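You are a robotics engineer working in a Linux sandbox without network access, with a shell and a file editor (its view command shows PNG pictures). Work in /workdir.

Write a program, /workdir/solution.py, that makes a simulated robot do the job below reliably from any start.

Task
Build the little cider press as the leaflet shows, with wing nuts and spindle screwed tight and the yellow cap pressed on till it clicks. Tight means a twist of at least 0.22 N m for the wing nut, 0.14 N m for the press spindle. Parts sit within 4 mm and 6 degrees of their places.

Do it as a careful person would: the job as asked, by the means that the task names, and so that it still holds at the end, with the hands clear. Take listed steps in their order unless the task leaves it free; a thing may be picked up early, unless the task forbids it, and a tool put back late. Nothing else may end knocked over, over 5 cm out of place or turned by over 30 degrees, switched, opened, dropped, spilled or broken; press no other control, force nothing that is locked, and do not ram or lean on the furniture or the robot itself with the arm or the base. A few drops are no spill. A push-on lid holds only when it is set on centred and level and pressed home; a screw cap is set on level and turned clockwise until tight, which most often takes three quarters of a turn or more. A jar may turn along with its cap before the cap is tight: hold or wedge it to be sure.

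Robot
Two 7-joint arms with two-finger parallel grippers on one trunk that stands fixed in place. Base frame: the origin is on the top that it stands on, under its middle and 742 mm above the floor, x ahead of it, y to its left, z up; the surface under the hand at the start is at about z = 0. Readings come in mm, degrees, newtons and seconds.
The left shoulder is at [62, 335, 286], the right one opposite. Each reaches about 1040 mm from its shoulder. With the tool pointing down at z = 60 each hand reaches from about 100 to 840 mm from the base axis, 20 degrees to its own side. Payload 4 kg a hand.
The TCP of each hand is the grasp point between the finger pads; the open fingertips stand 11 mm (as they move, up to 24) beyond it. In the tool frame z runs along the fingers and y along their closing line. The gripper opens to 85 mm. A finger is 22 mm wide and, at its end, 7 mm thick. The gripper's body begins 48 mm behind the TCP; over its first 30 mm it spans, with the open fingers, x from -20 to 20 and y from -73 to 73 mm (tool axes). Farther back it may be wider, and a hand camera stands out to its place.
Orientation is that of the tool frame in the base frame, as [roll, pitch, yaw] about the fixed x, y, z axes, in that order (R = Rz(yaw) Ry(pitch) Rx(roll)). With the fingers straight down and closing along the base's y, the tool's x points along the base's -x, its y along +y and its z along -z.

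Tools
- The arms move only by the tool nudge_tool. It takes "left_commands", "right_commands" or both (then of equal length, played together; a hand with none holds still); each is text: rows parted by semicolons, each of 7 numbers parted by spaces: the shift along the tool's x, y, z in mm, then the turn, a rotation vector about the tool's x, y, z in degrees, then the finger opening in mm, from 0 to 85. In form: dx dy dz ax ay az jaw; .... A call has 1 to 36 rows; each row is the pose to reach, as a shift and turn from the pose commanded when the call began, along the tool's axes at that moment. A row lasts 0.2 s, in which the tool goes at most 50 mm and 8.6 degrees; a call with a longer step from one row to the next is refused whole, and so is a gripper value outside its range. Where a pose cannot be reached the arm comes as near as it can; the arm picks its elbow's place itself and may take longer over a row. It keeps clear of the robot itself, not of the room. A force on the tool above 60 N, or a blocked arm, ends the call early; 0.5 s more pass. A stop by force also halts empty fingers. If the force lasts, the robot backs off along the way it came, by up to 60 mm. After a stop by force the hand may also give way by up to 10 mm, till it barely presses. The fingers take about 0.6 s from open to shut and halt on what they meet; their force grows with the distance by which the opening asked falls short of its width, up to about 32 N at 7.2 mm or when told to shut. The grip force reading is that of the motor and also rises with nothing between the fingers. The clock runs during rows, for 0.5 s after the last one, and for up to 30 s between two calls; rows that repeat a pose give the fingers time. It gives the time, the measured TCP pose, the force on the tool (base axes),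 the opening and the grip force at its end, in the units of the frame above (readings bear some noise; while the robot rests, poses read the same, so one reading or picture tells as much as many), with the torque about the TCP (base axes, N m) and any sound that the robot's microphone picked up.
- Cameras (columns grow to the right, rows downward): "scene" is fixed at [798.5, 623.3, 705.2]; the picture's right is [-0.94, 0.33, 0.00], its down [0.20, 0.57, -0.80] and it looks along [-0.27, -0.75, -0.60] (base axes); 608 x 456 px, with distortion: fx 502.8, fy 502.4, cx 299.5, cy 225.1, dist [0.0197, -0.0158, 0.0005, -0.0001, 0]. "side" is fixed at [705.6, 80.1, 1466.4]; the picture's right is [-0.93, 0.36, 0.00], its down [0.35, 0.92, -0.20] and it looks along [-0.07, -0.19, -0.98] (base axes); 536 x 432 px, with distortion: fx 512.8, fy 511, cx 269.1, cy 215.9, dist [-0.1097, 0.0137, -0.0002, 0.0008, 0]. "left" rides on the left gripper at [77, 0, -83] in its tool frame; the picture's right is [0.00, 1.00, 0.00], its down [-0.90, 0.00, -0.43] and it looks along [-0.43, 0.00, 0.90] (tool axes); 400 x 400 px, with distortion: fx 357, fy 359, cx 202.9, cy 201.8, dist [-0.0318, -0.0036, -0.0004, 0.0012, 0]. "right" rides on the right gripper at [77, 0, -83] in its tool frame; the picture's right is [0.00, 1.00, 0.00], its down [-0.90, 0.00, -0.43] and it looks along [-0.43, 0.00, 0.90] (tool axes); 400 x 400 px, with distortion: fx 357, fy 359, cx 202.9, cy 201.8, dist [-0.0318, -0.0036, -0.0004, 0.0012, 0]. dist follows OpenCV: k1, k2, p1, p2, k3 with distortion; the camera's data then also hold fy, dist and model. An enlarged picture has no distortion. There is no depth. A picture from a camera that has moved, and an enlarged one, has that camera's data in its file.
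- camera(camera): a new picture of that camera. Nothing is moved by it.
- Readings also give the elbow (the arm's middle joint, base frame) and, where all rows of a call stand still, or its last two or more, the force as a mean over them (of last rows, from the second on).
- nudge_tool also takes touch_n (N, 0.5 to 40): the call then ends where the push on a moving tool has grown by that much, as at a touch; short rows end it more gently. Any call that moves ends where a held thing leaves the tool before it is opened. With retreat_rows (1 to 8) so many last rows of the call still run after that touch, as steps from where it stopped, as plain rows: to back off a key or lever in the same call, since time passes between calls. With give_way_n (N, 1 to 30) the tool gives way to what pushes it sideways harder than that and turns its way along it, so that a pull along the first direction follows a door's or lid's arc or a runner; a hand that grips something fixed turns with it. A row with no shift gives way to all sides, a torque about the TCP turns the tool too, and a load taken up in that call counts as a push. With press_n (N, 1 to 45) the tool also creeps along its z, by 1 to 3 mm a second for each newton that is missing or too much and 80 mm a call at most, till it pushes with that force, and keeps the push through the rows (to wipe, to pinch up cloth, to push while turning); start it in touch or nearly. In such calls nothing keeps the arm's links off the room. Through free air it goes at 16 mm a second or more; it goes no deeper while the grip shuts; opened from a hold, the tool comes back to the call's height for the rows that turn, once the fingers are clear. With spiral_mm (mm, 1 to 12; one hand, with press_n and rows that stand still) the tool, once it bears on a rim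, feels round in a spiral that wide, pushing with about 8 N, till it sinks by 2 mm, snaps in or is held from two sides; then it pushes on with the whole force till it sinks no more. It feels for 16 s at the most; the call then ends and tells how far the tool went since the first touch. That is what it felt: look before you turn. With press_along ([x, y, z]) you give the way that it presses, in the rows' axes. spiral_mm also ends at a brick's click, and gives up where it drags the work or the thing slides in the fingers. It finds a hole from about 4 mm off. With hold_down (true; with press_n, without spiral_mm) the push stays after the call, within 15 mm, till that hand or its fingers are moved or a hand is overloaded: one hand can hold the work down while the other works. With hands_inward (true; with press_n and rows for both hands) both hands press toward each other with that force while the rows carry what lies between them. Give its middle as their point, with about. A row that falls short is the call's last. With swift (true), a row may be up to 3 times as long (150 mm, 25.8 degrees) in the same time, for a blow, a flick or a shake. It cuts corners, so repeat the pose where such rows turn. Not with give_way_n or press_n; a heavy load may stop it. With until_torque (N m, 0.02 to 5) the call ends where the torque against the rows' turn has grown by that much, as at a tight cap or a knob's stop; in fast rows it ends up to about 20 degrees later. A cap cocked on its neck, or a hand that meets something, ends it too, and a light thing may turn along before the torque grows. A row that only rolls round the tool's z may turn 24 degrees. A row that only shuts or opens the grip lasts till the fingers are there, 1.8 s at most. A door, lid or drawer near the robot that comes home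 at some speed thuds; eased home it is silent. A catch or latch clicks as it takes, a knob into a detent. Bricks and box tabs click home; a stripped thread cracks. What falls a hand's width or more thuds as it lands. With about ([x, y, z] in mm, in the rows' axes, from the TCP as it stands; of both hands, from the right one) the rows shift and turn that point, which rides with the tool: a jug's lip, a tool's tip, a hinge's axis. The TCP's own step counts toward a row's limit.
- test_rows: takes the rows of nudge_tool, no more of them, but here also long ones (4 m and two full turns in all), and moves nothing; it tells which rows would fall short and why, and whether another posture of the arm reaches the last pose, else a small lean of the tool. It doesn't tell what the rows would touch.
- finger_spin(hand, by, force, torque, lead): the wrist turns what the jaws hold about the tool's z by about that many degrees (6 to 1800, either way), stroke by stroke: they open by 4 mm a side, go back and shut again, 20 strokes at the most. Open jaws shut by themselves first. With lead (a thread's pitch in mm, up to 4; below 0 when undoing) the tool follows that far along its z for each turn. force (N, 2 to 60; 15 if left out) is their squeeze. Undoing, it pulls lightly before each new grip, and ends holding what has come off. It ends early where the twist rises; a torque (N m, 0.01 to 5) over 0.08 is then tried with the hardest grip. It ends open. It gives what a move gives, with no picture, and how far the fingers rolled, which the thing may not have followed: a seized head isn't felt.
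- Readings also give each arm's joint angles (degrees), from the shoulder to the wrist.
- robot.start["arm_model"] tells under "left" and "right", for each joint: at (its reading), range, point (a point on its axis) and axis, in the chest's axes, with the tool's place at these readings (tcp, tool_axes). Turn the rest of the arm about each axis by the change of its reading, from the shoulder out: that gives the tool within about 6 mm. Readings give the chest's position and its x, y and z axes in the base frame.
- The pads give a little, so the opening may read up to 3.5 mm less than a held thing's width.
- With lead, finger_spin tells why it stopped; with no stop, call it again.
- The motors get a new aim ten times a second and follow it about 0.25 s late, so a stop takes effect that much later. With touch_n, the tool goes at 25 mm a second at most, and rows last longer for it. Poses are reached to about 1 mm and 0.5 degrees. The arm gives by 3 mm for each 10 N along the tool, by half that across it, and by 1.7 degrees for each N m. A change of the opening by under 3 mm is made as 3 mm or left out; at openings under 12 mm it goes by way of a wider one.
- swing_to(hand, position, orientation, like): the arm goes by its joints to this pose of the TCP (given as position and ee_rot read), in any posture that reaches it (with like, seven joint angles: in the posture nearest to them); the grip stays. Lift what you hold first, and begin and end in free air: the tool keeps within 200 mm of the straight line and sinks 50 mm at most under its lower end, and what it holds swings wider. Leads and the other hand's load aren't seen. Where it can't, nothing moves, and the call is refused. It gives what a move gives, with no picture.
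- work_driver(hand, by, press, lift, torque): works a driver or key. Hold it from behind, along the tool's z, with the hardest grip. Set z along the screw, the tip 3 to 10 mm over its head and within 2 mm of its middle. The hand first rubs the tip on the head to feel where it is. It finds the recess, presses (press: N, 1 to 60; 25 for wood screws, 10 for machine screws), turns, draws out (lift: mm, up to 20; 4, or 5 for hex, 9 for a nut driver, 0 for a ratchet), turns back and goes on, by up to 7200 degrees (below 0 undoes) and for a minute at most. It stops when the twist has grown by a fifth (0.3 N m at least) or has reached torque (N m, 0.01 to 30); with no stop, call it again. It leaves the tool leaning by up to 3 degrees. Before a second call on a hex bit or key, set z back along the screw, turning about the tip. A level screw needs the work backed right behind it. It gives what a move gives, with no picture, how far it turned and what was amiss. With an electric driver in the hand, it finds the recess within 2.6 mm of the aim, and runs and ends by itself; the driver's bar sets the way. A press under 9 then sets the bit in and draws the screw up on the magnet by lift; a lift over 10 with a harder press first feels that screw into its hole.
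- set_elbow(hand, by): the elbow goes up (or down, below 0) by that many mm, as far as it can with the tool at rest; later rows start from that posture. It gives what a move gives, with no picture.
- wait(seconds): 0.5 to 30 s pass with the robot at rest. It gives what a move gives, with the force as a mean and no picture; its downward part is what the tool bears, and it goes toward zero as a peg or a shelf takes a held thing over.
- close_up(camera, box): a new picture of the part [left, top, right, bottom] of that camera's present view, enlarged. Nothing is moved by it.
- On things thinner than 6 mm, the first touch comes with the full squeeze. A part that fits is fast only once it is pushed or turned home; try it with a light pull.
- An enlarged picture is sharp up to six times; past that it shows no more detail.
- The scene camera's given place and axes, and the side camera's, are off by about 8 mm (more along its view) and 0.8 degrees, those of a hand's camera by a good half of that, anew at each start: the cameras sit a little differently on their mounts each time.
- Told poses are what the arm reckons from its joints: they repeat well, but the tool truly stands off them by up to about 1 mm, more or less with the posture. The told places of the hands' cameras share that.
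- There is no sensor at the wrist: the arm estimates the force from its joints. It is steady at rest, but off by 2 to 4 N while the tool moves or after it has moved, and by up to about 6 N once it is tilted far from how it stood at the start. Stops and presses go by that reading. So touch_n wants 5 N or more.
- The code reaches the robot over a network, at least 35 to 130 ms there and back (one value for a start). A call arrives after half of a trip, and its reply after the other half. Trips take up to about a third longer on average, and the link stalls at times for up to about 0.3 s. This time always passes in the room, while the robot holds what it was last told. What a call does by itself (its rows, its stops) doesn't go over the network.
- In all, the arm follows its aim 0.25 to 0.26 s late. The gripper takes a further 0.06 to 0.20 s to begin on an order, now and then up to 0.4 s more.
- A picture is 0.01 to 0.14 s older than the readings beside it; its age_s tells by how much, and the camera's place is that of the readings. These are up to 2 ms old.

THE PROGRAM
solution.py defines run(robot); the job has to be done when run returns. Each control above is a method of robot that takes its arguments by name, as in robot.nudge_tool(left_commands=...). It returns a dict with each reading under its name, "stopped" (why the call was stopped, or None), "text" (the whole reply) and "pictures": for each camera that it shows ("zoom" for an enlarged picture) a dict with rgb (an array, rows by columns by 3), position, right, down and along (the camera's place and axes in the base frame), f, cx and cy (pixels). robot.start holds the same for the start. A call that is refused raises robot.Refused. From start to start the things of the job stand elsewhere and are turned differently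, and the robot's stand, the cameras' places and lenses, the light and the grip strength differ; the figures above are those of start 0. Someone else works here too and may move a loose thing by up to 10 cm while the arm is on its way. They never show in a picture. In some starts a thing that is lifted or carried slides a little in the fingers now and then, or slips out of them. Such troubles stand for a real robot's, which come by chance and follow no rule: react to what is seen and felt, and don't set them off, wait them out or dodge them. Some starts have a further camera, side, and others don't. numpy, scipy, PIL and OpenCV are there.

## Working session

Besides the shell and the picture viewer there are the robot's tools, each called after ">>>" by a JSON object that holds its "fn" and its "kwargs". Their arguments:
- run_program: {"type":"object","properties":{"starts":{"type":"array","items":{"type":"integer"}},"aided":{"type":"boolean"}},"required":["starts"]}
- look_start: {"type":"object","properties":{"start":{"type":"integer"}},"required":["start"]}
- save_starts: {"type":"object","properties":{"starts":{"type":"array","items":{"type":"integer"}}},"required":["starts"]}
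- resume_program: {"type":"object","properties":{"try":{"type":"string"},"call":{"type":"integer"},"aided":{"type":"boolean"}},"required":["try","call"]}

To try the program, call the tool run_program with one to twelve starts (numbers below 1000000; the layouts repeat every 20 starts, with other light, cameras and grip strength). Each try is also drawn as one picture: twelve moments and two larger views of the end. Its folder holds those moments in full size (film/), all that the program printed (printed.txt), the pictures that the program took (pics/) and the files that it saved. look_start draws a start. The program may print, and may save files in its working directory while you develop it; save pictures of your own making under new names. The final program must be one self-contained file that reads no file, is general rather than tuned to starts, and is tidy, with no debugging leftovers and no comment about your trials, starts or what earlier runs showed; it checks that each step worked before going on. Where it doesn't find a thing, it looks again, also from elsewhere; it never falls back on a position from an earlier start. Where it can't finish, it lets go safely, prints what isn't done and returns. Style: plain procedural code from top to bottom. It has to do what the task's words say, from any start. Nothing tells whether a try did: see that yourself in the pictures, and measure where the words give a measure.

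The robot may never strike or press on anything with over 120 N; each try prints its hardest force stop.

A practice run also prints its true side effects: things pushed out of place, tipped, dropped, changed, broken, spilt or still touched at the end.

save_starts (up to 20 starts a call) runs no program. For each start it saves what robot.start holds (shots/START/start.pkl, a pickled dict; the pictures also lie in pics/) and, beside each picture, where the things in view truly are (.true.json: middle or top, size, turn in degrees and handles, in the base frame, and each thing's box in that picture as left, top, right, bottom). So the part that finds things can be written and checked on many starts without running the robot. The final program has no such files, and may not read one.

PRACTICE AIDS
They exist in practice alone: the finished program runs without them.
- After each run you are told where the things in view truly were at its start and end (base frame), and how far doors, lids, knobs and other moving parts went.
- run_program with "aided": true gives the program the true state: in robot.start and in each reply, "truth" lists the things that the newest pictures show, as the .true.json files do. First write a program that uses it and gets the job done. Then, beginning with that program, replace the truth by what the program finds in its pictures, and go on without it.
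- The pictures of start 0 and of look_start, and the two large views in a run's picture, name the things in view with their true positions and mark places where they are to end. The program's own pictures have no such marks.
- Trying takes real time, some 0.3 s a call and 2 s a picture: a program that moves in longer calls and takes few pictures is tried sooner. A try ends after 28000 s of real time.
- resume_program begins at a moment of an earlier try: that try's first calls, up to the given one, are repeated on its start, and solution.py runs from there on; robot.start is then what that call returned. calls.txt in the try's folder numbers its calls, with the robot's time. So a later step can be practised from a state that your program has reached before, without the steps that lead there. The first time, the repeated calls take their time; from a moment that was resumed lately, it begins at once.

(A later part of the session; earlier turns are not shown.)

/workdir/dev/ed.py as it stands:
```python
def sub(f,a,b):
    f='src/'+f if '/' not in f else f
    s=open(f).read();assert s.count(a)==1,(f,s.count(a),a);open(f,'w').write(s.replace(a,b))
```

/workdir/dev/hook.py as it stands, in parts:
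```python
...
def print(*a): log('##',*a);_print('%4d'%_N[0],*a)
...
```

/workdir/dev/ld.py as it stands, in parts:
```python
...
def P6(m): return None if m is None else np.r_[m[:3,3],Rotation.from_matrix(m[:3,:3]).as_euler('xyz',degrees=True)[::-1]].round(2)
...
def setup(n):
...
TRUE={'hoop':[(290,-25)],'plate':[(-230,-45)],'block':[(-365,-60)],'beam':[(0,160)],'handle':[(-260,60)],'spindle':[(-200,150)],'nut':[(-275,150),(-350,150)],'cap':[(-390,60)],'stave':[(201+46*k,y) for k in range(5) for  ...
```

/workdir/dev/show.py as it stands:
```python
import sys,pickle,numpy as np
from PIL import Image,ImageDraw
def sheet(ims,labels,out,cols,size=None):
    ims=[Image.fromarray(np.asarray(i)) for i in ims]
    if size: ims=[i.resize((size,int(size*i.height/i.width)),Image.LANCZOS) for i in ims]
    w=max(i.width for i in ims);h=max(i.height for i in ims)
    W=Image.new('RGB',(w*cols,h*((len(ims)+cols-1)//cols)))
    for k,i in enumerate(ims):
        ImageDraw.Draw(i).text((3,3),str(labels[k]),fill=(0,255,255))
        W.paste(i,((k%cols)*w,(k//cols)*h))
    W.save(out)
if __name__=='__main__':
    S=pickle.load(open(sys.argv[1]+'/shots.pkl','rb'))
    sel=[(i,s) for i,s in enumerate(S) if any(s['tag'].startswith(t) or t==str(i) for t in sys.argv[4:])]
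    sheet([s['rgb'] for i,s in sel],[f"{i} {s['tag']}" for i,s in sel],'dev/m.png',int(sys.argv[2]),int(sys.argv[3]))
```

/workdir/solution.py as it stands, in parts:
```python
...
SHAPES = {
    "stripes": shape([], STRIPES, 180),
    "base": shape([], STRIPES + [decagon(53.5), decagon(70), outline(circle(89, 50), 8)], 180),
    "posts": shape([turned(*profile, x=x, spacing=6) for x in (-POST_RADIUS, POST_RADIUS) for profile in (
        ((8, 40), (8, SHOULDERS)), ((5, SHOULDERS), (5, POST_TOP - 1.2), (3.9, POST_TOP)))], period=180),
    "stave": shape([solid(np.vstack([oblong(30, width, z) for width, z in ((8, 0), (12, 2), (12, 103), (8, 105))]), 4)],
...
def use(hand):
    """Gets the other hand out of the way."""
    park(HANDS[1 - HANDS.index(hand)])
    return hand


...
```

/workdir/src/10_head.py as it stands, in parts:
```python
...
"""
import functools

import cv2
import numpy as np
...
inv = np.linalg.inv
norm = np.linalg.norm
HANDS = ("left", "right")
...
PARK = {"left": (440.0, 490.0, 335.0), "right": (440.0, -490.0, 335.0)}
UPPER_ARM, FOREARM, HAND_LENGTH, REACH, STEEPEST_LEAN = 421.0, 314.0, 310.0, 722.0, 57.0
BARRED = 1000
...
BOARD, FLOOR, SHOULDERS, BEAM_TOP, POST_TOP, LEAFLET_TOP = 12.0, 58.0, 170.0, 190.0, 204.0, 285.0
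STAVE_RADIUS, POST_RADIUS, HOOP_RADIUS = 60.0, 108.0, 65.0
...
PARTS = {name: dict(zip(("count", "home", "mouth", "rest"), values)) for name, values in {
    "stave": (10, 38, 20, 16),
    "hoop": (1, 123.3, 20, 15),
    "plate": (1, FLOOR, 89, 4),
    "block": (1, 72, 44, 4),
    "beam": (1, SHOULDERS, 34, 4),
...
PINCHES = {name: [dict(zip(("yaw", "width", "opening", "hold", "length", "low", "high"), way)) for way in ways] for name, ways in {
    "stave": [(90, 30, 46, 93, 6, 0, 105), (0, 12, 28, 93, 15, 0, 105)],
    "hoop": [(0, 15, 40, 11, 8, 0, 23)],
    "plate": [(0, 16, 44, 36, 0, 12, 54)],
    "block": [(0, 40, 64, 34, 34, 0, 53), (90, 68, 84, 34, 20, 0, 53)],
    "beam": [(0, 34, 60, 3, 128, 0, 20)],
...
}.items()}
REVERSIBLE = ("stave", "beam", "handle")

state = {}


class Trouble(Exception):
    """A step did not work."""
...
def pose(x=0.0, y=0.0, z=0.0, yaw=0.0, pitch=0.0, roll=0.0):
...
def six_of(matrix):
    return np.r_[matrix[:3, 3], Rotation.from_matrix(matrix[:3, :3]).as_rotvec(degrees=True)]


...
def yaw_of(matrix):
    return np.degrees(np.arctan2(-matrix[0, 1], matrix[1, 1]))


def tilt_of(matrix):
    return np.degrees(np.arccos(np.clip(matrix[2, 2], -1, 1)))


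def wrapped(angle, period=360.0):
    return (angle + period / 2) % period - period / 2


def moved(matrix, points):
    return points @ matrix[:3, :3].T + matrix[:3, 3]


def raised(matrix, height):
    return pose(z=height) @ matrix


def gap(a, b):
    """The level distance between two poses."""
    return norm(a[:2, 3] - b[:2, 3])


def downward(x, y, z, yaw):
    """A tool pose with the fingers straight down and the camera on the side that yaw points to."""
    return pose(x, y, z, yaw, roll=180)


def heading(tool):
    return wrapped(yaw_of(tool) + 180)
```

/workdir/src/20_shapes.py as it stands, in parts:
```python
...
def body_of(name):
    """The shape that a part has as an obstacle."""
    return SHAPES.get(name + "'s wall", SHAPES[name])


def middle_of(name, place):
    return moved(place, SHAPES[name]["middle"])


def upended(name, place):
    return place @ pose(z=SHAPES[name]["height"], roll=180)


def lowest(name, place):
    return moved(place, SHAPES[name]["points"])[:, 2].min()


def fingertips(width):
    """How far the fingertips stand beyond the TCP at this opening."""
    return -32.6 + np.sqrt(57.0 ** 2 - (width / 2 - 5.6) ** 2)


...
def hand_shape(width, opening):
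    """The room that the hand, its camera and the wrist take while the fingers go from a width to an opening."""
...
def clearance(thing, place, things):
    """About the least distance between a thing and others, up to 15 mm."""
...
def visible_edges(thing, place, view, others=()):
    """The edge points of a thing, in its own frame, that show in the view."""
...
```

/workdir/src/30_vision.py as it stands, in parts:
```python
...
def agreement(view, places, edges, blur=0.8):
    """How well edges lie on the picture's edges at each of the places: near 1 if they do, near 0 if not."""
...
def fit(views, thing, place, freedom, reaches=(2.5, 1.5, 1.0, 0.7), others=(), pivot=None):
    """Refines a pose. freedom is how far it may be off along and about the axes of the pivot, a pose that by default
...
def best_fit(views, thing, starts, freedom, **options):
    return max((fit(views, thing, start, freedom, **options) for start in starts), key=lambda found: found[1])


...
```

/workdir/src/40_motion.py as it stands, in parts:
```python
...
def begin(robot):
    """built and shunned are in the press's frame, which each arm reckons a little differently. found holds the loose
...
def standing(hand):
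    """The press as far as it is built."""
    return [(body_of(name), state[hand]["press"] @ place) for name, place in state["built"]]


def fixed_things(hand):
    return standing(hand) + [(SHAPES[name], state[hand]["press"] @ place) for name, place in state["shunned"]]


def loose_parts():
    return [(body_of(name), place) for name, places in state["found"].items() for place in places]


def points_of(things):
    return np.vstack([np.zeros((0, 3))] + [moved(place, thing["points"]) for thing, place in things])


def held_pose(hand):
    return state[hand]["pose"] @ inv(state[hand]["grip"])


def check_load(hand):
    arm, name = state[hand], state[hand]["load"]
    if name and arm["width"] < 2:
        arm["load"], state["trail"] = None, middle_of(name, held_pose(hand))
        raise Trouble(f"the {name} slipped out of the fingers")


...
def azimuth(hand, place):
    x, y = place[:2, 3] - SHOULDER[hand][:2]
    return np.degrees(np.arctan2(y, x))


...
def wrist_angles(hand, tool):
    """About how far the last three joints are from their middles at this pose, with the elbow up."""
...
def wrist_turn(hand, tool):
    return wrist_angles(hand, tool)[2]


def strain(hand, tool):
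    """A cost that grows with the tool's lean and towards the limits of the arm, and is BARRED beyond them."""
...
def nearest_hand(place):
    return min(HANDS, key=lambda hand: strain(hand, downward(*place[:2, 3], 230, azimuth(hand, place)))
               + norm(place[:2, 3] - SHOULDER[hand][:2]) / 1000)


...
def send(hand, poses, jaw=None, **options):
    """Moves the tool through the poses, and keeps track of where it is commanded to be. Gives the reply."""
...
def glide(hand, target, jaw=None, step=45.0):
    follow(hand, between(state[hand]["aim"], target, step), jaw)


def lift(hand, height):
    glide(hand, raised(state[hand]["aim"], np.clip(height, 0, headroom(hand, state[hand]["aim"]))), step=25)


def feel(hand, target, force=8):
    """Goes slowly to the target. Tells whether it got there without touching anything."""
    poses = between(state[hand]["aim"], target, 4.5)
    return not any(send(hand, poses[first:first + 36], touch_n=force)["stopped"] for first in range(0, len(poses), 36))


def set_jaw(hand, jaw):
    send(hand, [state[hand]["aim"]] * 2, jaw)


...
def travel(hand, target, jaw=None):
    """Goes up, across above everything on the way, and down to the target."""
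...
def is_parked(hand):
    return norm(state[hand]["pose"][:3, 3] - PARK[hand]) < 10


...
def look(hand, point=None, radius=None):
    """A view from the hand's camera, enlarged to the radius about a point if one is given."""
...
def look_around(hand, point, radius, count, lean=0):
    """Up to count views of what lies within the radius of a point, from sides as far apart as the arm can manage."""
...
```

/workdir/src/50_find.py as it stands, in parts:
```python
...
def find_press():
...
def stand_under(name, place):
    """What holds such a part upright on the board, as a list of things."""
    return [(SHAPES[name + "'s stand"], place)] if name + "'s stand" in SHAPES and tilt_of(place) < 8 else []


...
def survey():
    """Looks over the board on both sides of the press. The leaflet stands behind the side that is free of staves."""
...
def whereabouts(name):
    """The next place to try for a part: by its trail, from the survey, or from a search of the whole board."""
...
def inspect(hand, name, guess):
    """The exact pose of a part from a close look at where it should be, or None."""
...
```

View /workdir/dev/m.png

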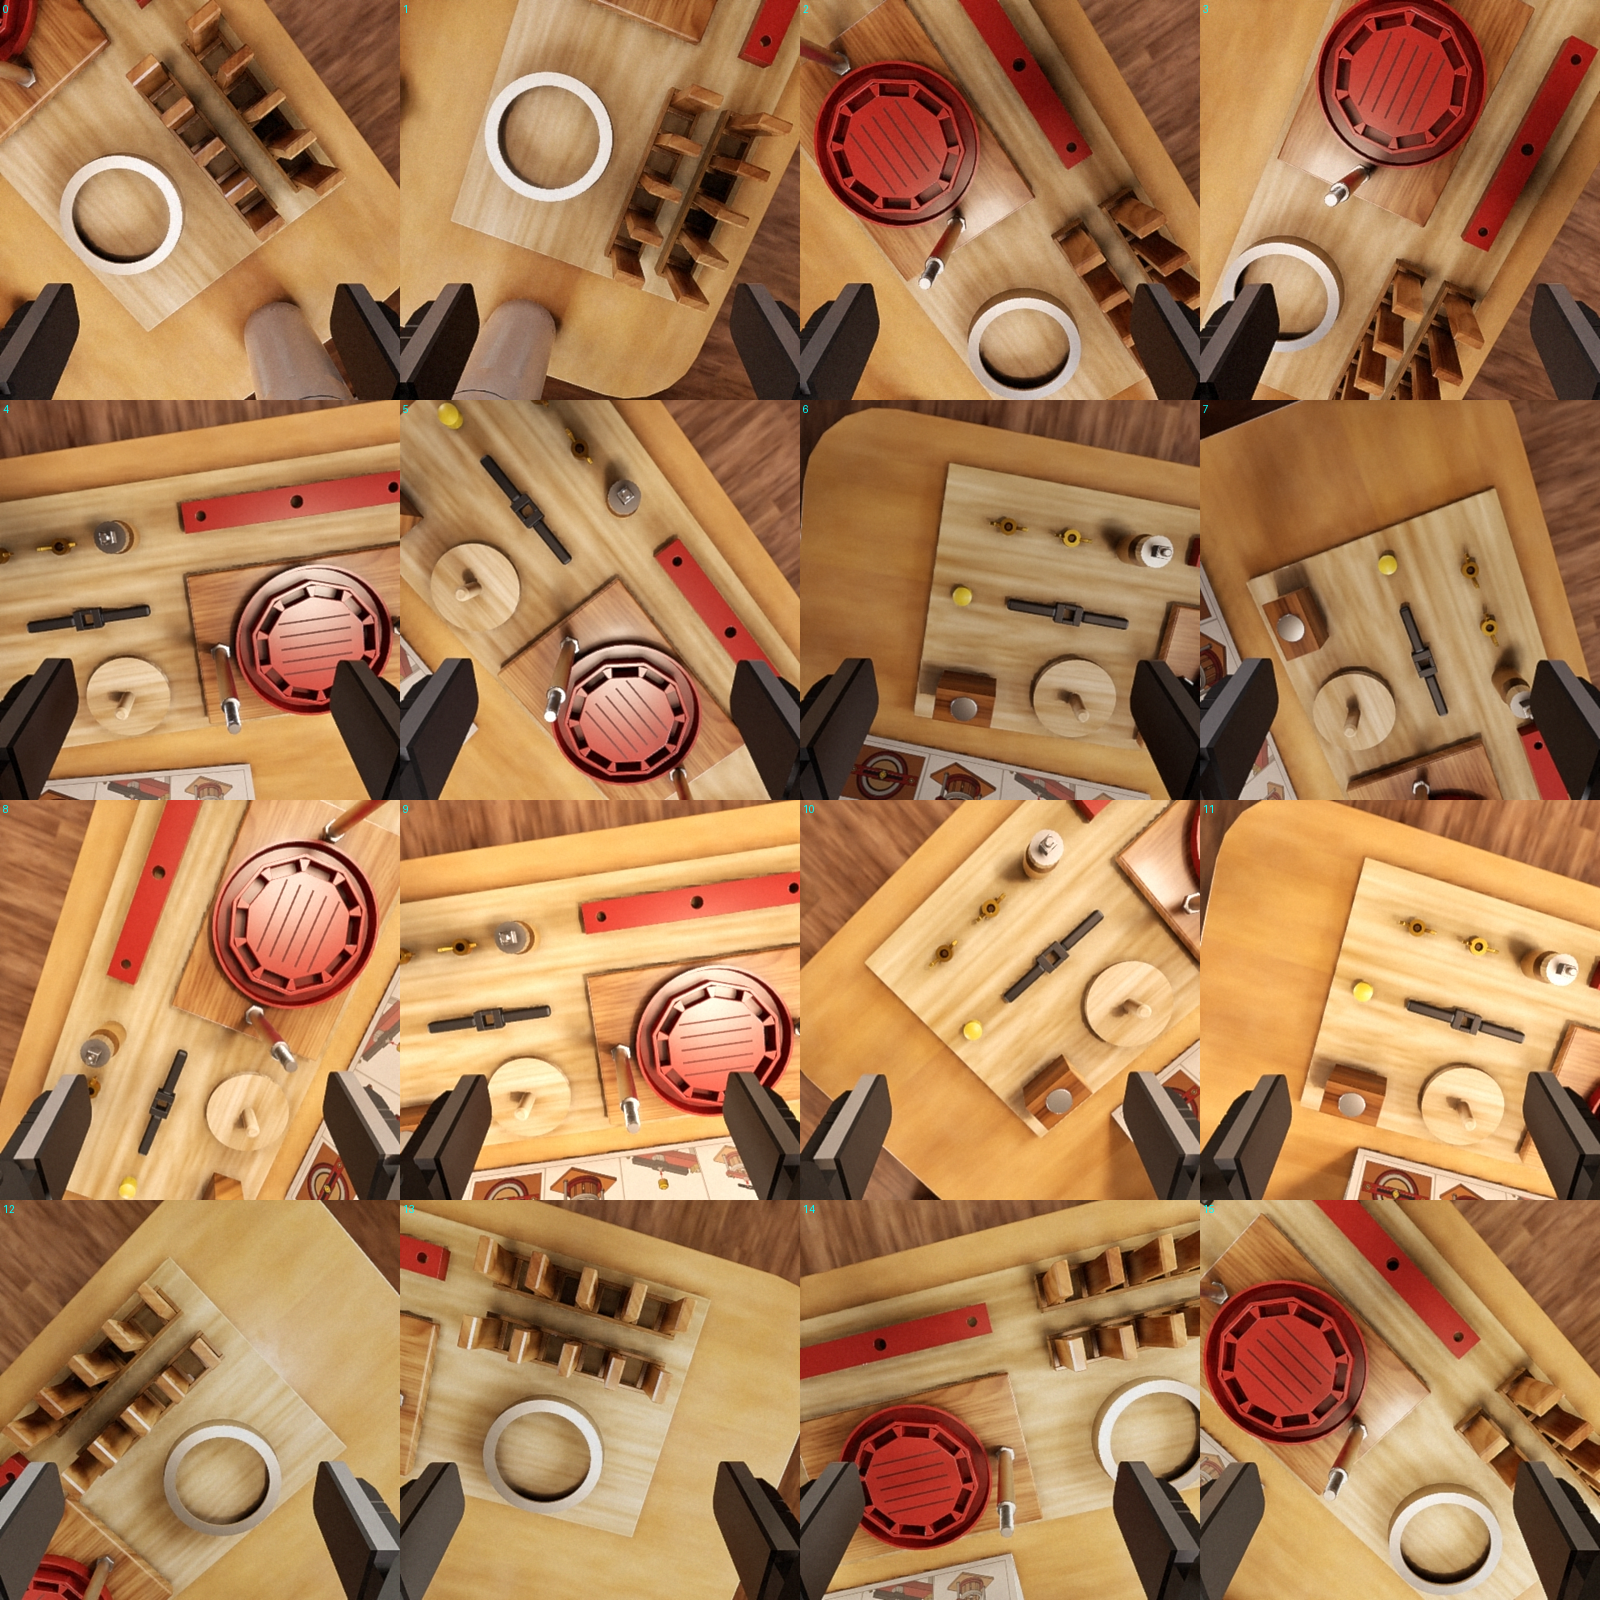

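```bash
cd /workdir; cat > src/60_handle.py <<'E'
# ---------------------------------------------------------------- choosing a grip
# A grip is the tool's pose in the part's frame. Goals are pairs of a cost and a pose in the press's frame.

def contact(pinch, grip):
    """How long a stretch of the pinched faces the pads meet."""
    x, z = np.mgrid[-10:11, 0:24].reshape(2, -1)
    pad = moved(grip, np.c_[x, 0 * x, fingertips(pinch["width"]) - z])
    on_face = (np.abs(pad @ np.cross(grip[:3, 1], [0, 0, 1])) <= max(pinch["length"], 1)) & (pad[:, 2] >= pinch["low"]) & (pad[:, 2] <= pinch["high"])
    return norm(np.ptp(pad[on_face], axis=0)) if on_face.any() else 0.0


def grips_of(name, place):
    """The ways to pinch a part that lies at a place: their costs, pinches and grips."""
    ground, slope = lowest(name, place), np.degrees(np.arctan2(place[2, 1], place[2, 0]))
    for rank, pinch in enumerate(PINCHES[name]):
        tip = fingertips(pinch["width"])
        corners = np.array([[x, y * (pinch["opening"] / 2 + 7), tip] for x in (-11, 11) for y in (-1, 1)])
        if pinch["length"] == 0 or name == "hoop":
            yaws = (slope if tilt_of(place) > 2 else 0) + np.arange(0, 360, 30)
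        else:
            yaws = (pinch["yaw"], pinch["yaw"] + 180)
        shifts = {"beam": [(x, 0) for x in (0, -40, 40, -75, 75, -110, 110)], "hoop": [(0, -HOOP_RADIUS), (0, HOOP_RADIUS)]}
        for yaw, lean in itertools.product(yaws, range(-176, 177, 8)):
            turn = downward(0, 0, pinch["hold"] + 5 + 11 * abs(np.sin(np.radians(lean))), yaw)
            if tilt_of(place @ turn @ pose(pitch=lean)) < 180 - STEEPEST_LEAN or abs((place @ turn)[2, 1]) > 0.6:
                continue
            for (x, y), up in itertools.product(shifts.get(name, [(0, 0)]), (0, -4, -8, -14, 6, 12)):
                tool = place @ turn @ pose(x, y, -up, pitch=lean) @ pose(z=5 - tip)
                grip = inv(place) @ raised(tool, max(0.0, ground + 1.8 - moved(tool, corners)[:, 2].min()))
                stretch = contact(pinch, grip)
                if stretch >= 4:
                    yield 6 * rank + abs(x) / 8 + 3 * bool(up) + abs(up) / 3 + 2 * max(0, 8 - stretch), pinch, grip


def crowding(room, tool, things, weight):
    """A cost for coming near things with the hand; with a weight of BARRED they must not be touched."""
    free = clearance(room, tool, things)
    return max(0.0, 8 - free) / 2 + weight * (np.clip(2 - free, 0, 15) if weight < BARRED else free < 0.5)


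def best_goal(hand, name, pinch, grip, goals, limit=BARRED):
    """The cost and the pose of the goal that suits a grip best, of those that cost less than the limit."""
    part, press, options, best = PARTS[name], state[hand]["press"], [], None
    for cost, goal in goals:
        tool = press @ goal @ grip
        cost += strain(hand, tool)
        if cost < limit:
            camera_outside = tool[:2, 0] @ (tool - press)[:2, 3] > 0
            options.append((cost + strain(hand, raised(tool, part["mouth"] + 15)) / 1.01 + 1.5 * camera_outside, press @ goal))
    for cost, goal in sorted(options, key=lambda option: option[0]):
        if cost < min(limit, 0.9 * BARRED):
            room, tool = hand_shape(pinch["width"], pinch["width"] + 9), raised(goal @ grip, part["rest"] - 1)
            cost += crowding(room, tool, fixed_things(hand), BARRED) + crowding(room, tool, loose_parts(), 5)
            limit, best = (cost, goal) if cost < limit else (limit, best)
    return limit, best


def stand_off(name, pinch, grip):
    """How far back along its axis the tool must be for the fingertips to be clear of the part."""
    points = moved(inv(grip), SHAPES[name]["points"])
    return fingertips(pinch["width"]) - points[np.abs(points[:, 0]) < 25, 2].min() + 8


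def plan(name, guess, goals, failed):
    """The hand, the part's pose, the pinch and the grip that suit both its place and a goal, unlike the tool poses that failed."""
    options, best, limit = [], None, 0.9 * BARRED
    for place in [guess] + [upended(name, guess)] * (name in REVERSIBLE and tilt_of(guess) > 30):
        for cost, pinch, grip in grips_of(name, place):
            tool = place @ grip
            cost += 8 * sum(np.abs(six_of(inv(tool) @ other)).max() < 7 for other in failed)
            options += [(cost + strain(hand, tool) + 2 * is_parked(hand), hand, place, pinch, grip) for hand in HANDS]
    for cost, hand, place, pinch, grip in sorted(options, key=lambda option: option[0]):
        if cost >= limit:
            break
        tool, hover = place @ grip, place @ grip @ pose(z=-stand_off(name, pinch, grip) - 35)
        cost += max(strain(hand, hover), strain(hand, raised(tool, 60))) / 1.01
        cost += best_goal(hand, name, pinch, grip, goals, limit - cost)[0] if cost < limit else 0
        for extra, opening in ((0, pinch["opening"]), (4, pinch["width"] + 9)):
            room = hand_shape(pinch["width"], opening)
            if cost + extra < limit - 0.5 and clearance(room, tool, [(body_of(name), place)]) > -0.5:
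                extra += (crowding(room, tool, fixed_things(hand), BARRED) + crowding(room, hover, fixed_things(hand), BARRED)
                          + crowding(room, tool, loose_parts() + state["stands"], 5))
                if cost + extra < limit - 0.5:
                    limit, best = cost + extra, (hand, place, dict(pinch, opening=opening), grip)
    return best


def resting_goals(name, near):
    """Free places on the board for a part to be gripped anew: upright, or else on its side."""
    press, things, goals = state["left"]["press"], standing("left") + loose_parts() + state["stands"], []
    taken = points_of(things)[:, :2]
    spots = [pose(x, y) for x in (-370, -290, -210, 0, 210, 290, 370) for y in (-40, 20, 80, 160)]
    spots.sort(key=lambda spot: gap(press @ spot, near) + 2 * spot[1, 3] - 12 * min(80, cdist([(press @ spot)[:2, 3]], taken).min()))
    turns = [pose(pitch=0)] + [pose(pitch=90) @ pose(yaw=spin) for spin in range(0, 360, SHAPES[name]["period"] // 2 or 30)]
    for (rank, spot), yaw, turn in itertools.product(enumerate(spots[:4]), range(0, 360, 45), turns):
        goal = spot @ pose(yaw=yaw) @ turn @ pose(*-SHAPES[name]["middle"])
        goal = raised(goal, BOARD - lowest(name, goal))
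        if clearance(SHAPES[name], press @ goal, things) > 10:
            goals.append((rank + tilt_of(goal) / 2, goal))
    return goals


# ---------------------------------------------------------------- taking and placing

def holds(hand, pinch):
    return -4 < state[hand]["width"] - pinch["width"] < 3


def let_go(hand, opening, distance):
    """Opens the fingers and draws them back along the tool."""
    state[hand]["load"] = None
    set_jaw(hand, opening)
    glide(hand, state[hand]["aim"] @ pose(z=-distance), step=25)


def fetch(name, guess, goals, failed):
    """Lifts the part that lies at about the guessed place. Gives the hand that holds it."""
    way = plan(name, guess, goals, failed) or plan(name, guess, resting_goals(name, guess), failed)
    if way is None:
        state["found"][name].append(guess)
        raise Trouble(f"the {name} lies where the fingers cannot get at it")
    hand, guess, pinch, grip = way
    arm, back = state[use(hand)], stand_off(name, pinch, grip)
    failed.append(guess @ grip)
    state["trail"] = middle_of(name, guess)
    travel(hand, guess @ grip @ pose(z=-back - 35), pinch["opening"])
    place = inspect(hand, name, guess)
    if place is None:
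        raise Trouble(f"the {name} is not where it was seen")
    if np.abs(six_of(inv(guess) @ place)).max() > 6:
        state["found"][name].insert(0, place)
        state["trail"] = None
        raise Trouble(f"the {name} has shifted")
    glide(hand, place @ grip @ pose(z=-back))
    feel(hand, place @ grip)
    seen = inspect(hand, name, place)
    if seen is not None and gap(seen, place) < 3.5 and contact(pinch, inv(seen) @ arm["pose"]) >= 4:
        set_jaw(hand, 0)
    if arm["jaw"] > 0 or not holds(hand, pinch):
        let_go(hand, pinch["opening"], back + 20)
        raise Trouble(f"the {name} was not gripped")
    centred = inv(grip)
    centred[[0, 2], 3] = (inv(arm["pose"]) @ seen)[[0, 2], 3]
    arm.update(load=name, pinch=pinch, grip=inv(centred), source=seen)
    state["trail"] = None
    lift(hand, 55 if stand_under(name, seen) else 25)
    return hand


def measure_hold(hand):
    """Finds from a picture how the part lies in the fingers now; it may have slid or swung. Gives the view."""
    arm, name = state[hand], state[hand]["load"]
    thing = SHAPES[name]
    view = look(hand, middle_of(name, held_pose(hand)), thing["radius"] + 12)
    check_load(hand)
    tool, others = view["tool"], standing(hand)
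    expected = tool @ inv(arm["grip"])
    pads = tool @ pose(z=fingertips(arm["width"]) - 6) @ pose(pitch=np.degrees(np.arctan2(-tool[2, 0], -tool[2, 2])))
    edges = visible_edges(thing, expected, view, others)
    slides = np.array([pads @ pose(x, 0, z, pitch=pitch) for x in range(-8, 9) for z in range(-5, 15) for pitch in range(-24, 25, 2)])
    slides = slides @ inv(pads) @ expected
    ranks = np.argsort(-agreement(view, slides, edges[::1 + len(edges) // 120], 2.0).mean(axis=1))
    spin = bool(thing["period"]) or abs(expected[:3, 2] @ pads[:3, 2]) < 0.9
    place, quality = fit([view], thing, expected, (0.7, 0.7, 1.5, 0.7, 1, 0.7 * spin), others=others, pivot=pads)
    slid, merit = best_fit([view], thing, slides[ranks[:40:8]], (2, 0.7, 3, 1.5, 4, 2 * spin), others=others, pivot=pads)
    if merit > quality + 0.12:
        place, quality = slid, merit
    if quality < 0.4 or not holds(hand, arm["pinch"]):
        raise Trouble(f"the {name} lies askew in the fingers")
    arm["grip"] = inv(place) @ tool
    return view


def tip_target(hand, point):
    """The aim that brings the middle of the held part's underside to a point, without turning the tool."""
    arm = state[hand]
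    target = arm["aim"].copy()
    target[:3, 3] = point + (arm["pose"] - held_pose(hand))[:3, 3]
    return target


def insert(hand, goal):
    """Lowers the held part into its place, as far as the fingers can follow it, and lets it go."""
    arm, name = state[hand], state[hand]["load"]
    part, width = PARTS[name], arm["pinch"]["width"]
    travel(hand, raised(goal @ arm["grip"], part["mouth"] + 12))
    for x, y in ((0, 0), (0, 0), (0, 0.8), (0, -0.8), (1.2, 0), (-1.2, 0), (0, 1.6), (0, -1.6), (2.4, 0), (-2.4, 0)):
        for _ in range(3):
            view = measure_hold(hand)
            turn = six_of(inv(goal) @ held_pose(hand))[3:]
            depth = next((depth for depth in np.arange(-3, part["mouth"], 0.5)
                          if clearance(hand_shape(width, width + 9), raised(goal @ arm["grip"], depth), standing(hand)) > 1.2), BARRED)
            if depth > part["rest"] + 1 or strain(hand, goal @ arm["grip"]) >= BARRED:
                raise Trouble(f"the {name} cannot be set in as it lies in the fingers")
            if norm(turn) > 0.8:
                glide(hand, raised(goal @ arm["grip"], part["mouth"] + 9))
            if norm(turn) < 3:
                break
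        point = moved(pose(*goal[:3, 3], heading(arm["pose"])), np.array([x, y, 0]))
        if name == "stave":
            others = standing(hand) + [(SHAPES[name], held_pose(hand))]
            seen, quality = fit([view], SHAPES["stripes"], arm["press"], (1, 1, 0, 0, 0, 0.1), (1.2, 0.8), others)
            point += (seen @ inv(arm["press"]) @ goal - goal)[:3, 3] * (quality > 0.6)
        glide(hand, tip_target(hand, point + [0, 0, part["mouth"] + 4]))
        feel(hand, tip_target(hand, point + [0, 0, depth]), 7)
        if held_pose(hand)[2, 3] - goal[2, 3] < max(part["rest"], depth + 1):
            let_go(hand, width + 9, stand_off(name, arm["pinch"], arm["grip"]) + 32)
            return
        lift(hand, goal[2, 3] + part["mouth"] + 9 - held_pose(hand)[2, 3])
    raise Trouble(f"the {name} does not go in")


def set_down(hand):
    """Sets a part that is still held down on the board, or else where it was taken from."""
    arm, name = state[hand], state[hand]["load"]
    if name:
        goal = best_goal(hand, name, arm["pinch"], arm["grip"], resting_goals(name, held_pose(hand)))[1]
        goal = arm["source"] if goal is None else goal
        travel(hand, raised(goal @ arm["grip"], 40))
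        feel(hand, raised(goal @ arm["grip"], -12), 6)
        state["trail"] = middle_of(name, held_pose(hand))
        let_go(hand, arm["pinch"]["opening"], stand_off(name, arm["pinch"], arm["grip"]) + 20)


def locate(views, hand, name, goal, low, high):
    """The pose of a part that has been let go between two heights above its goal, or None."""
    thing, others, starts = SHAPES[name], standing(hand), []
    for yaw in np.arange(0, thing["period"], 4) if name in ("nut", "spindle") else [0]:
        stack = np.array([raised(goal, z) @ pose(yaw=yaw) for z in np.arange(low, high + 0.1, 0.7)])
        scores = sum(agreement(view, stack, visible_edges(thing, stack[0], view, others), 1.5).mean(axis=1) for view in views)
        starts += [(scores[k], stack[k]) for k in np.argsort(-scores)[:2]]
    starts = [start for _, start in sorted(starts, key=lambda start: -start[0])[:6]] + [goal]
    loose = 1.5 if name in ("hoop", "plate", "block") else 0.4
    place, quality = best_fit(views, thing, starts, (loose, loose, 2, 1, 1, 3 * bool(thing["period"])), others=others)
    return place if quality > 0.35 else None
E
cat > src/70_steps.py <<'E'
# ---------------------------------------------------------------- making a part fast
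# Each of these takes the hand that let the part go and the part's home, and gives its place in the press's frame.

def see_home(hand, name, home):
    """Looks whether a part that only has to be put in its place is home."""
    press, radius = state[hand]["press"], SHAPES[name]["radius"] + 10
    goal = press @ home
    middle = middle_of(name, goal) + [0, 0, SHAPES[name]["height"] / 5]
    for count in (0, 3) if name in ("stave", "handle") else (2, 3):
        views = look_around(hand, middle, radius, count, 10) if count else [look(hand, middle, radius)]
        place = locate(views, hand, name, goal, -2, PARTS[name]["mouth"] / 2 + 5) if views else None
        if place is not None and place[2, 3] - goal[2, 3] < 2.8 and np.abs(six_of(inv(goal) @ place)).max() < 4:
            return inv(press) @ pose(*place[:2, 3], goal[2, 3], yaw_of(place))
    raise Trouble(f"the {name} is not home")


def roll(hand, angle, jaw, **options):
    """Turns the tool about its own axis, clockwise from above."""
    start, count = state[hand]["aim"], int(abs(angle) / 23) + 1
    return send(hand, [start @ pose(yaw=angle * (k + 1) / count) for k in range(count)], jaw, **options)


def tighten(hand, idle, limits):
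    """Turns on in small steps. Tells whether the twist rose to a limit: a count of last readings and their mean."""
    readings = []
    while len(readings) < 24 and wrist_turn(hand, state[hand]["aim"]) > -165:
        start = state[hand]["aim"]
        send(hand, [start @ pose(yaw=2)] + [start @ pose(yaw=4)] * 3)
        readings.append(state[hand]["torque"][2] - idle)
        if any(len(readings) >= count and np.mean(readings[-count:]) >= mean for count, mean in limits):
            return True
    return False


def screw_down(hand, name, home):
    """Screws a nut or the spindle, which sits at the start of its thread, down in half turns till it is tight."""
    lead, opening, alarm, limits = THREADS[name]
    hand = use(nearest_hand(state[hand]["press"] @ home))
    arm, thing, pinch = state[hand], SHAPES[name], PINCHES[name][0]
    goal, idle, tight = arm["press"] @ home, [0.0], False
    hold = goal[2, 3] + pinch["hold"] + fingertips(pinch["width"])
    for _ in range(6):
        travel(hand, downward(*goal[:2, 3], goal[2, 3] + thing["height"] + 60, azimuth(hand, goal) + 60), opening)
        view = look(hand, middle_of(name, goal) + [0, 0, 5 + thing["height"] / 5], thing["radius"] + 10)
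        place = locate([view], hand, name, goal, -1, 12)
        if place is None or gap(place, goal) > 2.5 or tilt_of(place) > 6:
            raise Trouble(f"the {name} is not on its thread")
        height = place[2, 3] - goal[2, 3]
        if tight and height < 2:
            return inv(arm["press"]) @ pose(*place[:2, 3], goal[2, 3], yaw_of(place))
        tools = [downward(*place[:2, 3], hold + max(0, height), yaw_of(place) + yaw) for yaw in range(0, 360, thing["period"])]
        tool, tight = min(tools, key=lambda tool: abs(wrist_turn(hand, tool) - 30)), False
        glide(hand, raised(tool, 25))
        for _ in range(int(2 * height / lead) + 4) if feel(hand, tool) else ():
            set_jaw(hand, 0)
            if not holds(hand, pinch):
                break
            angle = wrist_turn(hand, arm["aim"]) + 90
            if roll(hand, angle, 0, until_torque=alarm)["stopped"] or height - angle / 360 * lead < -0.6:
                tight = tighten(hand, np.median(idle), limits)
                break
            idle.append(arm["torque"][2])
            height -= angle / 360 * lead
            set_jaw(hand, opening)
            roll(hand, -180, opening)
            glide(hand, downward(*place[:2, 3], hold + max(0, height), heading(arm["aim"])))
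        let_go(hand, opening, 30)
    raise Trouble(f"the {name} does not come tight")


def press_on(hand, name, home):
    """Pushes the cap down with the shut fingertips, step by step, till it clicks."""
    hand = use(nearest_hand(state[hand]["press"] @ home))
    arm, thing = state[hand], SHAPES[name]
    goal = arm["press"] @ home
    target = downward(*goal[:2, 3], goal[2, 3] + thing["height"] + fingertips(0), azimuth(hand, goal))
    travel(hand, raised(target, 45), 48)
    place = locate([look(hand, middle_of(name, goal), thing["radius"] + 10)], hand, name, goal, -1, 8)
    if place is None or gap(place, goal) > 2.5:
        raise Trouble(f"the {name} is not on the spindle")
    glide(hand, raised(target, 25), 0)
    glide(hand, raised(target, 10))
    idle, state["sounds"] = arm["force"][2], ""
    feel(hand, raised(target, -10), 6)
    for _ in range(30):
        if clicked() or arm["force"][2] - idle > 50:
            break
        if send(hand, [raised(arm["aim"], -1), *[raised(arm["aim"], -2)] * 3])["stopped"]:
            break
    lift(hand, arm["pose"][2, 3] - arm["aim"][2, 3] + 40)
    if not clicked():
        raise Trouble(f"the {name} did not click")
    return home


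def clicked():
    return "snap" in state["sounds"] or "click" in state["sounds"]


# ---------------------------------------------------------------- the job

def homes(name, centre, yaw=0.0, cost=0.0):
    """The goals at which a part is home on the upright through a pose, at all the yaws that serve."""
    period = 30 if name == "nut" else SHAPES[name]["period"] or 30
    return [(cost, pose(*centre[:2, 3], PARTS[name]["home"], yaw + turn)) for turn in range(0, 360, period)]


def mount(name, goals, make_fast=see_home):
    """Fetches a part, sets it in at one of the goals and makes it fast. Gives its place in the press's frame."""
    failed = []
    for _ in range(14):
        try:
            for hand in HANDS:
                set_down(hand)
            guess = whereabouts(name)
            if guess is None:
                break
            hand = fetch(name, guess, goals, failed)
            arm = state[hand]
            goal = best_goal(hand, name, arm["pinch"], arm["grip"], goals)[1]
            if goal is None:
                raise Trouble(f"the {name} needs another grip")
            insert(hand, goal)
            state["trail"] = middle_of(name, goal)
            place = make_fast(hand, name, inv(arm["press"]) @ goal)
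            state.update(trail=None, built=state["built"] + [(name, place)])
            return place
        except Trouble as trouble:
            print(f"Trying again: {trouble}.")
    raise Trouble(f"the {name} could not be mounted")


def build(done):
    centre = np.eye(4)
    find_press()
    survey()
    sockets = [pose(yaw=yaw) @ pose(STAVE_RADIUS, yaw=90) for yaw in (180, 0, 216, 324, 144, 36, 252, 288, 108, 72)]
    while sockets:
        stave = mount("stave", [goal for rank, socket in enumerate(sockets) for goal in homes("stave", socket, yaw_of(socket), 4 * rank)])
        sockets = [socket for socket in sockets if gap(socket, stave) > 10]
    done.append("staves")
    mount("hoop", homes("hoop", centre))
    done.append("hoop")
    plate = mount("plate", homes("plate", centre))
    done.append("plate")
    mount("block", homes("block", plate))
    done.append("block")
    beam = mount("beam", homes("beam", centre))
    done.append("beam")
    for post in (pose(-POST_RADIUS), pose(POST_RADIUS)):
        mount("nut", homes("nut", post), screw_down)
    done.append("wing nuts")
    spindle = mount("spindle", homes("spindle", beam, 2), screw_down)
    done.append("spindle")
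    state["headway"] = BOARD + SHAPES["spindle's stand"]["height"]
    mount("handle", homes("handle", spindle, wrapped(yaw_of(spindle), 90)))
    done.append("handle")
    mount("cap", homes("cap", spindle), press_on)
    done.append("cap")


def run(robot):
    begin(robot)
    done = []
    try:
        build(done)
    except (Trouble, robot.Refused) as trouble:
        print(f"Stopped: {trouble}.")
    for step, hand in itertools.product((set_down, park), HANDS):
        try:
            step(hand)
        except (Trouble, robot.Refused) as trouble:
            print(f"The {hand} hand could not clear up: {trouble}.")
    missing = [step for step in ("staves", "hoop", "plate", "block", "beam", "wing nuts", "spindle", "handle", "cap") if step not in done]
    print("Not done: " + ", ".join(missing) + "." if missing else "The press is built.")
E
python3 - <<'E'
import sys;sys.path.insert(0,'/workdir/dev')
from ed import sub
sub('10_head.py','import functools\n','import functools\nimport itertools\n')
sub('10_head.py','''REVERSIBLE = ("stave", "beam", "handle")
''','''REVERSIBLE = ("stave", "beam", "handle")

# For screwing: the thread's lead, the opening between strokes, the twist in N m that ends the fast strokes,
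# and when it is tight, as counts of last readings with their mean.
THREADS = {"nut": (1.5, 62, 0.35, ((1, 0.65), (2, 0.45))), "spindle": (1.75, 46, 0.28, ((1, 0.85), (6, 0.24), (12, 0.19)))}
''')
E
cat > dev/t5.py <<'E'
from ld import *
import ld
def truthlist():
    P=state['left']['press']
    state['found']={k:[P@pose(x,y,BOARD,90*(k=='stave')) for x,y in v] for k,v in TRUE.items()}
    state['stands']=[s for k,v in state['found'].items() for p in v for s in stand_under(k,p)]
    state['shunned']=[s for s in state['shunned'] if s[1][0,3]<=0]
    for h in HANDS: state[h]['pose']=downward(*PARK[h],0)
def sockets_goals(sockets): return [goal for rank, socket in enumerate(sockets) for goal in homes("stave", socket, yaw_of(socket), 4 * rank)]
SOCK=[pose(yaw=yaw) @ pose(STAVE_RADIUS, yaw=90) for yaw in (180, 0, 216, 324, 144, 36, 252, 288, 108, 72)]
def depth_of(hand,name,pinch,grip,goal):
    w=pinch['width'];return next((d for d in np.arange(-3, PARTS[name]["mouth"], 0.5) if clearance(hand_shape(w, w + 9), raised(goal @ grip, d), standing(hand)) > 1.2), BARRED)
def sim(name,goals,guess=None,keep=True):
    t=time.time();guess=state['found'][name].pop(0) if guess is None else guess
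    w=plan(name,guess,goals,[])
    if w is None: print(name,'NO PLAN %.1fs'%(time.time()-t));return
    hand,place,pinch,grip=w;c,goal=best_goal(hand,name,pinch,grip,goals);home=inv(state[hand]['press'])@goal
    print(name,hand,'w',pinch['width'],pinch['opening'],'grip',P6(grip).round(),'ct %.0f'%contact(pinch,grip),'home',P6(home)[:4].round(),'cost %.1f'%c,'depth',depth_of(hand,name,pinch,grip,goal),'ang',wrist_angles(hand,place@grip).round(),wrist_angles(hand,goal@grip).round(),'%.1fs'%(time.time()-t),flush=True)
    if keep:
        state['built'].append((name,home))
        for h in HANDS: state[h]['pose']=downward(*PARK[h],0) if h!=hand else goal
    return home
if __name__=='__main__':
  for n in sys.argv[1:]:
    setup(n);truthlist();S=list(SOCK);c=np.eye(4)
    while S:
        h=sim('stave',sockets_goals(S));S=[s for s in S if gap(s,h)>10]
    for k in('hoop','plate','block','beam'): sim(k,homes(k,c))
    for x in(-108,108): sim('nut',homes('nut',pose(x)))
    sim('spindle',homes('spindle',c,2));sim('handle',homes('handle',c));sim('cap',homes('cap',c))
E
(python3 dev/t5.py 20_1 > /tmp/a.txt 2>&1 &  python3 dev/t5.py 20_6 > /tmp/b.txt 2>&1; wait; cat /tmp/a.txt /tmp/b.txt)
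```

```text
Traceback (most recent call last):
  File "/workdir/dev/t5.py", line 27, in <module>
    h=sim('stave',sockets_goals(S));S=[s for s in S if gap(s,h)>10]
  File "/workdir/dev/t5.py", line 15, in sim
    w=plan(name,guess,goals,[])
  File "<string>", line 1070, in plan
TypeError: can't multiply sequence by non-int of type 'numpy.bool'
Traceback (most recent call last):
  File "/workdir/dev/t5.py", line 27, in <module>
    h=sim('stave',sockets_goals(S));S=[s for s in S if gap(s,h)>10]
  File "/workdir/dev/t5.py", line 15, in sim
    w=plan(name,guess,goals,[])
  File "<string>", line 1070, in plan
TypeError: can't multiply sequence by non-int of type 'numpy.bool'
```

```bash
cd /workdir; python3 - <<'E'
import sys;sys.path.insert(0,'/workdir/dev')
from ed import sub
sub('60_handle.py','''[guess] + [upended(name, guess)] * (name in REVERSIBLE and tilt_of(guess) > 30):''','''[guess, upended(name, guess)] if name in REVERSIBLE and tilt_of(guess) > 30 else [guess]:''')
E
(python3 dev/t5.py 20_1 > /tmp/a.txt 2>&1 &  python3 dev/t5.py 20_6 > /tmp/b.txt 2>&1; wait; cat /tmp/a.txt /tmp/b.txt)
```

```text
stave right w 30 46 grip [   0.    0.  117.  -90.    0. -180.] ct 16 home [-60.   0.  38. -90.] cost 1.5 depth -3.0 ang [ -0.  53. -89.] [-0. 54. 57.] 0.1s
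stave right w 30 46 grip [   0.    0.  117.  -90.    0. -180.] ct 16 home [ 60.   0.  38. -90.] cost 0.1 depth -3.0 ang [ -0.  61. -89.] [-0. 49. 72.] 0.1s
stave right w 30 46 grip [   0.    0.  117.  -90.    0. -180.] ct 16 home [-49. -35.  38. 126.] cost 3.9 depth 13.5 ang [ -0.  53. -83.] [ -0.  51. -88.] 0.1s
stave right w 30 46 grip [   0.    0.  117.  -90.    0. -180.] ct 16 home [  49.  -35.   38. -126.] cost 2.5 depth 13.5 ang [ -0.  61. -84.] [-0. 47. 32.] 0.1s
stave right w 30 46 grip [   0.    0.  117.  -90.    0. -180.] ct 16 home [ -49.   35.   38. -126.] cost 4.0 depth 13.5 ang [ -0.  54. -78.] [-0. 56. 25.] 0.1s
stave right w 30 46 grip [   0.    0.  117.  -90.    0. -180.] ct 16 home [ 49.  35.  38. 126.] cost 4.2 depth 13.5 ang [ -0.  62. -80.] [ -0.  52. -72.] 0.1s
stave right w 30 46 grip [   0.    0.  117.  -90.    0. -180.] ct 16 home [-19. -57.  38. 162.] cost 2.5 depth 13.5 ang [ -0.  55. -73.] [ -0.  48. -50.] 0.1s
stave right w 30 46 grip [   0.    0.  117.  -90.    0. -180.] ct 16 home [  19.  -57.   38. -162.] cost 2.5 depth 13.5 ang [ -0.  64. -75.] [-0. 47. -9.] 0.1s
stave right w 30 46 grip [  -0.    0.  117.  -90.    0. -180.] ct 16 home [ -19.   57.   38. -162.] cost 4.0 depth 13.5 ang [ -0.  57. -69.] [-0. 57. -7.] 0.1s
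stave right w 30 46 grip [   0.    0.  117.  -90.    0. -180.] ct 16 home [ 19.  57.  38. 162.] cost 4.0 depth 13.5 ang [ -0.  66. -71.] [ -0.  55. -39.] 0.1s
hoop right w 15 40 grip [-32.  56.  35.  30.   0. 180.] ct 19 home [  0.  -0. 123.  30.] cost 1.4 depth 10.0 ang [ -0.  33. -51.] [ -0.  57. -60.] 0.5s
plate right w 16 44 grip [  0.   0.  60.  90.   0. 180.] ct 17 home [ 0. -0. 58. -0.] cost 0.0 depth -3.0 ang [ -0.  51. -50.] [ -0.  45. -26.] 0.2s
block right w 40 64 grip [  0.   0.  57. 180.   0. 180.] ct 28 home [ 0. -0. 72. -0.] cost 2.3 depth -3.0 ang [-0. 66. 31.] [-0. 47. 64.] 0.1s
beam right w 34 60 grip [  0.   0.  26. 180.   0. 180.] ct 26 home [  0.  -0. 170.  -0.] cost 0.0 depth -3.0 ang [-0. 52. 71.] [-0. 58. 64.] 0.3s
nut left w 20 44 grip [  0.   0.  27.   0.   0. 180.] ct 8 home [-108.    0.  190.   30.] cost 0.5 depth -1.0 ang [ -0.  52. -69.] [ -0.  71. -17.] 0.1s
nut left w 43 60 grip [  0.  -5.  34.  90. -16. 180.] ct 11 home [108.   0. 190. -60.] cost 11.7 depth -3.0 ang [12. 21. 27.] [-1. 65. -5.] 0.1s
spindle left w 32 58 grip [  0.   0.  83.   0.   0. 180.] ct 12 home [ -0.   0. 134.  92.] cost 3.3 depth -2.5 ang [ -0.  63. -63.] [-0. 82. 53.] 0.2s
handle right w 24 50 grip [  0.  -0.  27. 180.   0. 180.] ct 23 home [  0.  -0. 206.  -0.] cost 1.3 depth -1.0 ang [-0. 61. 45.] [-0. 64. 64.] 0.1s
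cap left w 22 48 grip [  0.   0.  26.  30.   0. 180.] ct 11 home [ -0.   0. 220.  -0.] cost 4.1 depth -0.5 ang [ -0.  36. -49.] [-0. 87. -9.] 0.3s
stave right w 30 46 grip [  0.   0. 117.  90.   0. 180.] ct 16 home [-60.   0.  38.  90.] cost 1.5 depth -3.0 ang [-0. 40. 13.] [-0. 71. -2.] 0.1s
stave right w 30 46 grip [  0.   0. 117.  90.   0. 180.] ct 16 home [60.  0. 38. 90.] cost 0.0 depth -3.0 ang [-0. 42. 23.] [-0. 56. -3.] 0.1s
stave right w 30 46 grip [ -0.   0. 117.  90.   0. 180.] ct 17 home [-49. -35.  38. 126.] cost 4.0 depth 13.5 ang [-0. 37. 14.] [-0. 69. 30.] 0.1s
stave right w 30 46 grip [ -0.   0. 117.  90.   0. 180.] ct 16 home [ 49. -35.  38.  54.] cost 2.5 depth 13.5 ang [-0. 39. 26.] [ -0.  58. -43.] 0.1s
stave right w 30 46 grip [ -0.  -0. 117.  90.   0. 180.] ct 16 home [-49.  35.  38.  54.] cost 4.0 depth 13.5 ang [-0. 34. 17.] [ -0.  69. -35.] 0.1s
stave right w 30 46 grip [  0.   0. 117.  90.   0. 180.] ct 17 home [ 49.  35.  38. 126.] cost 2.5 depth 13.5 ang [-0. 36. 30.] [-0. 57. 37.] 0.1s
stave left w 30 46 grip [  0.  -0. 117. -90.   0. 180.] ct 16 home [-19. -57.  38. 162.] cost 2.5 depth 13.5 ang [ -0.  68. -64.] [ -0.  49. -31.] 0.1s
stave right w 30 46 grip [  0.   0. 117.  90.   0. 180.] ct 17 home [ 19. -57.  38.  18.] cost 3.4 depth 13.5 ang [-0. 34. 35.] [ -0.  61. -81.] 0.1s
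stave left w 30 46 grip [  0.  -0. 117. -90.   0. 180.] ct 16 home [ -19.   57.   38. -162.] cost 4.0 depth 13.5 ang [ -0.  71. -61.] [-0. 59.  8.] 0.1s
stave right w 30 46 grip [  0.  -0. 117.  90.   0. 180.] ct 16 home [ 19.  57.  38. 162.] cost 2.9 depth 13.5 ang [-0. 32. 42.] [-0. 61. 75.] 0.1s
hoop right w 15 40 grip [ -56.  -32.   35.  120.    0. -180.] ct 19 home [  0.   0. 123.  30.] cost 1.3 depth 10.0 ang [ -0.  21. -75.] [ -0.  68. -38.] 0.5s
plate left w 16 44 grip [  0.  -0.  60.  90.   0. 180.] ct 18 home [ 0.  0. 58. -0.] cost 0.0 depth -3.0 ang [ -0.  46. -37.] [-0. 47. -9.] 0.2s
block left w 40 64 grip [  0.   0.  57. 180.   0. 180.] ct 28 home [ 0.  0. 72. -0.] cost 3.2 depth -3.0 ang [-0. 56. 41.] [-0. 49. 81.] 0.1s
beam left w 34 60 grip [  0.   0.  26. 180.   0. 180.] ct 26 home [  0.   0. 170.  -0.] cost 0.8 depth -3.0 ang [-0. 57. 83.] [-0. 60. 81.] 0.3s
nut left w 20 44 grip [  0.   0.  27. 180.   0. 180.] ct 8 home [-108.    0.  190.  -90.] cost 0.5 depth -1.0 ang [-0. 73. 60.] [ -0.  65. -22.] 0.1s
nut left w 43 60 grip [  0.  -5.  34.  90. -16. 180.] ct 11 home [108.  -0. 190.  -0.] cost 8.0 depth -3.0 ang [-13.  54. -46.] [ 2. 40.  7.] 0.1s
spindle left w 32 58 grip [  0.  -0.  83.  60.   0. 180.] ct 12 home [  0.   0. 134.   2.] cost 0.0 depth -2.5 ang [ -0.  72. -55.] [ -0.  63. -37.] 0.2s
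handle left w 24 50 grip [  0.  -0.  27. 180.   0. 180.] ct 23 home [  0.   0. 206.  -0.] cost 3.6 depth -1.0 ang [-0. 56. 57.] [-0. 66. 81.] 0.1s
cap left w 22 48 grip [ -0.  -0.  26.  90.   0. 180.] ct 11 home [  0.   0. 220.  -0.] cost 0.5 depth -0.5 ang [ -0.  72. -42.] [-0. 68. -9.] 0.3s
```

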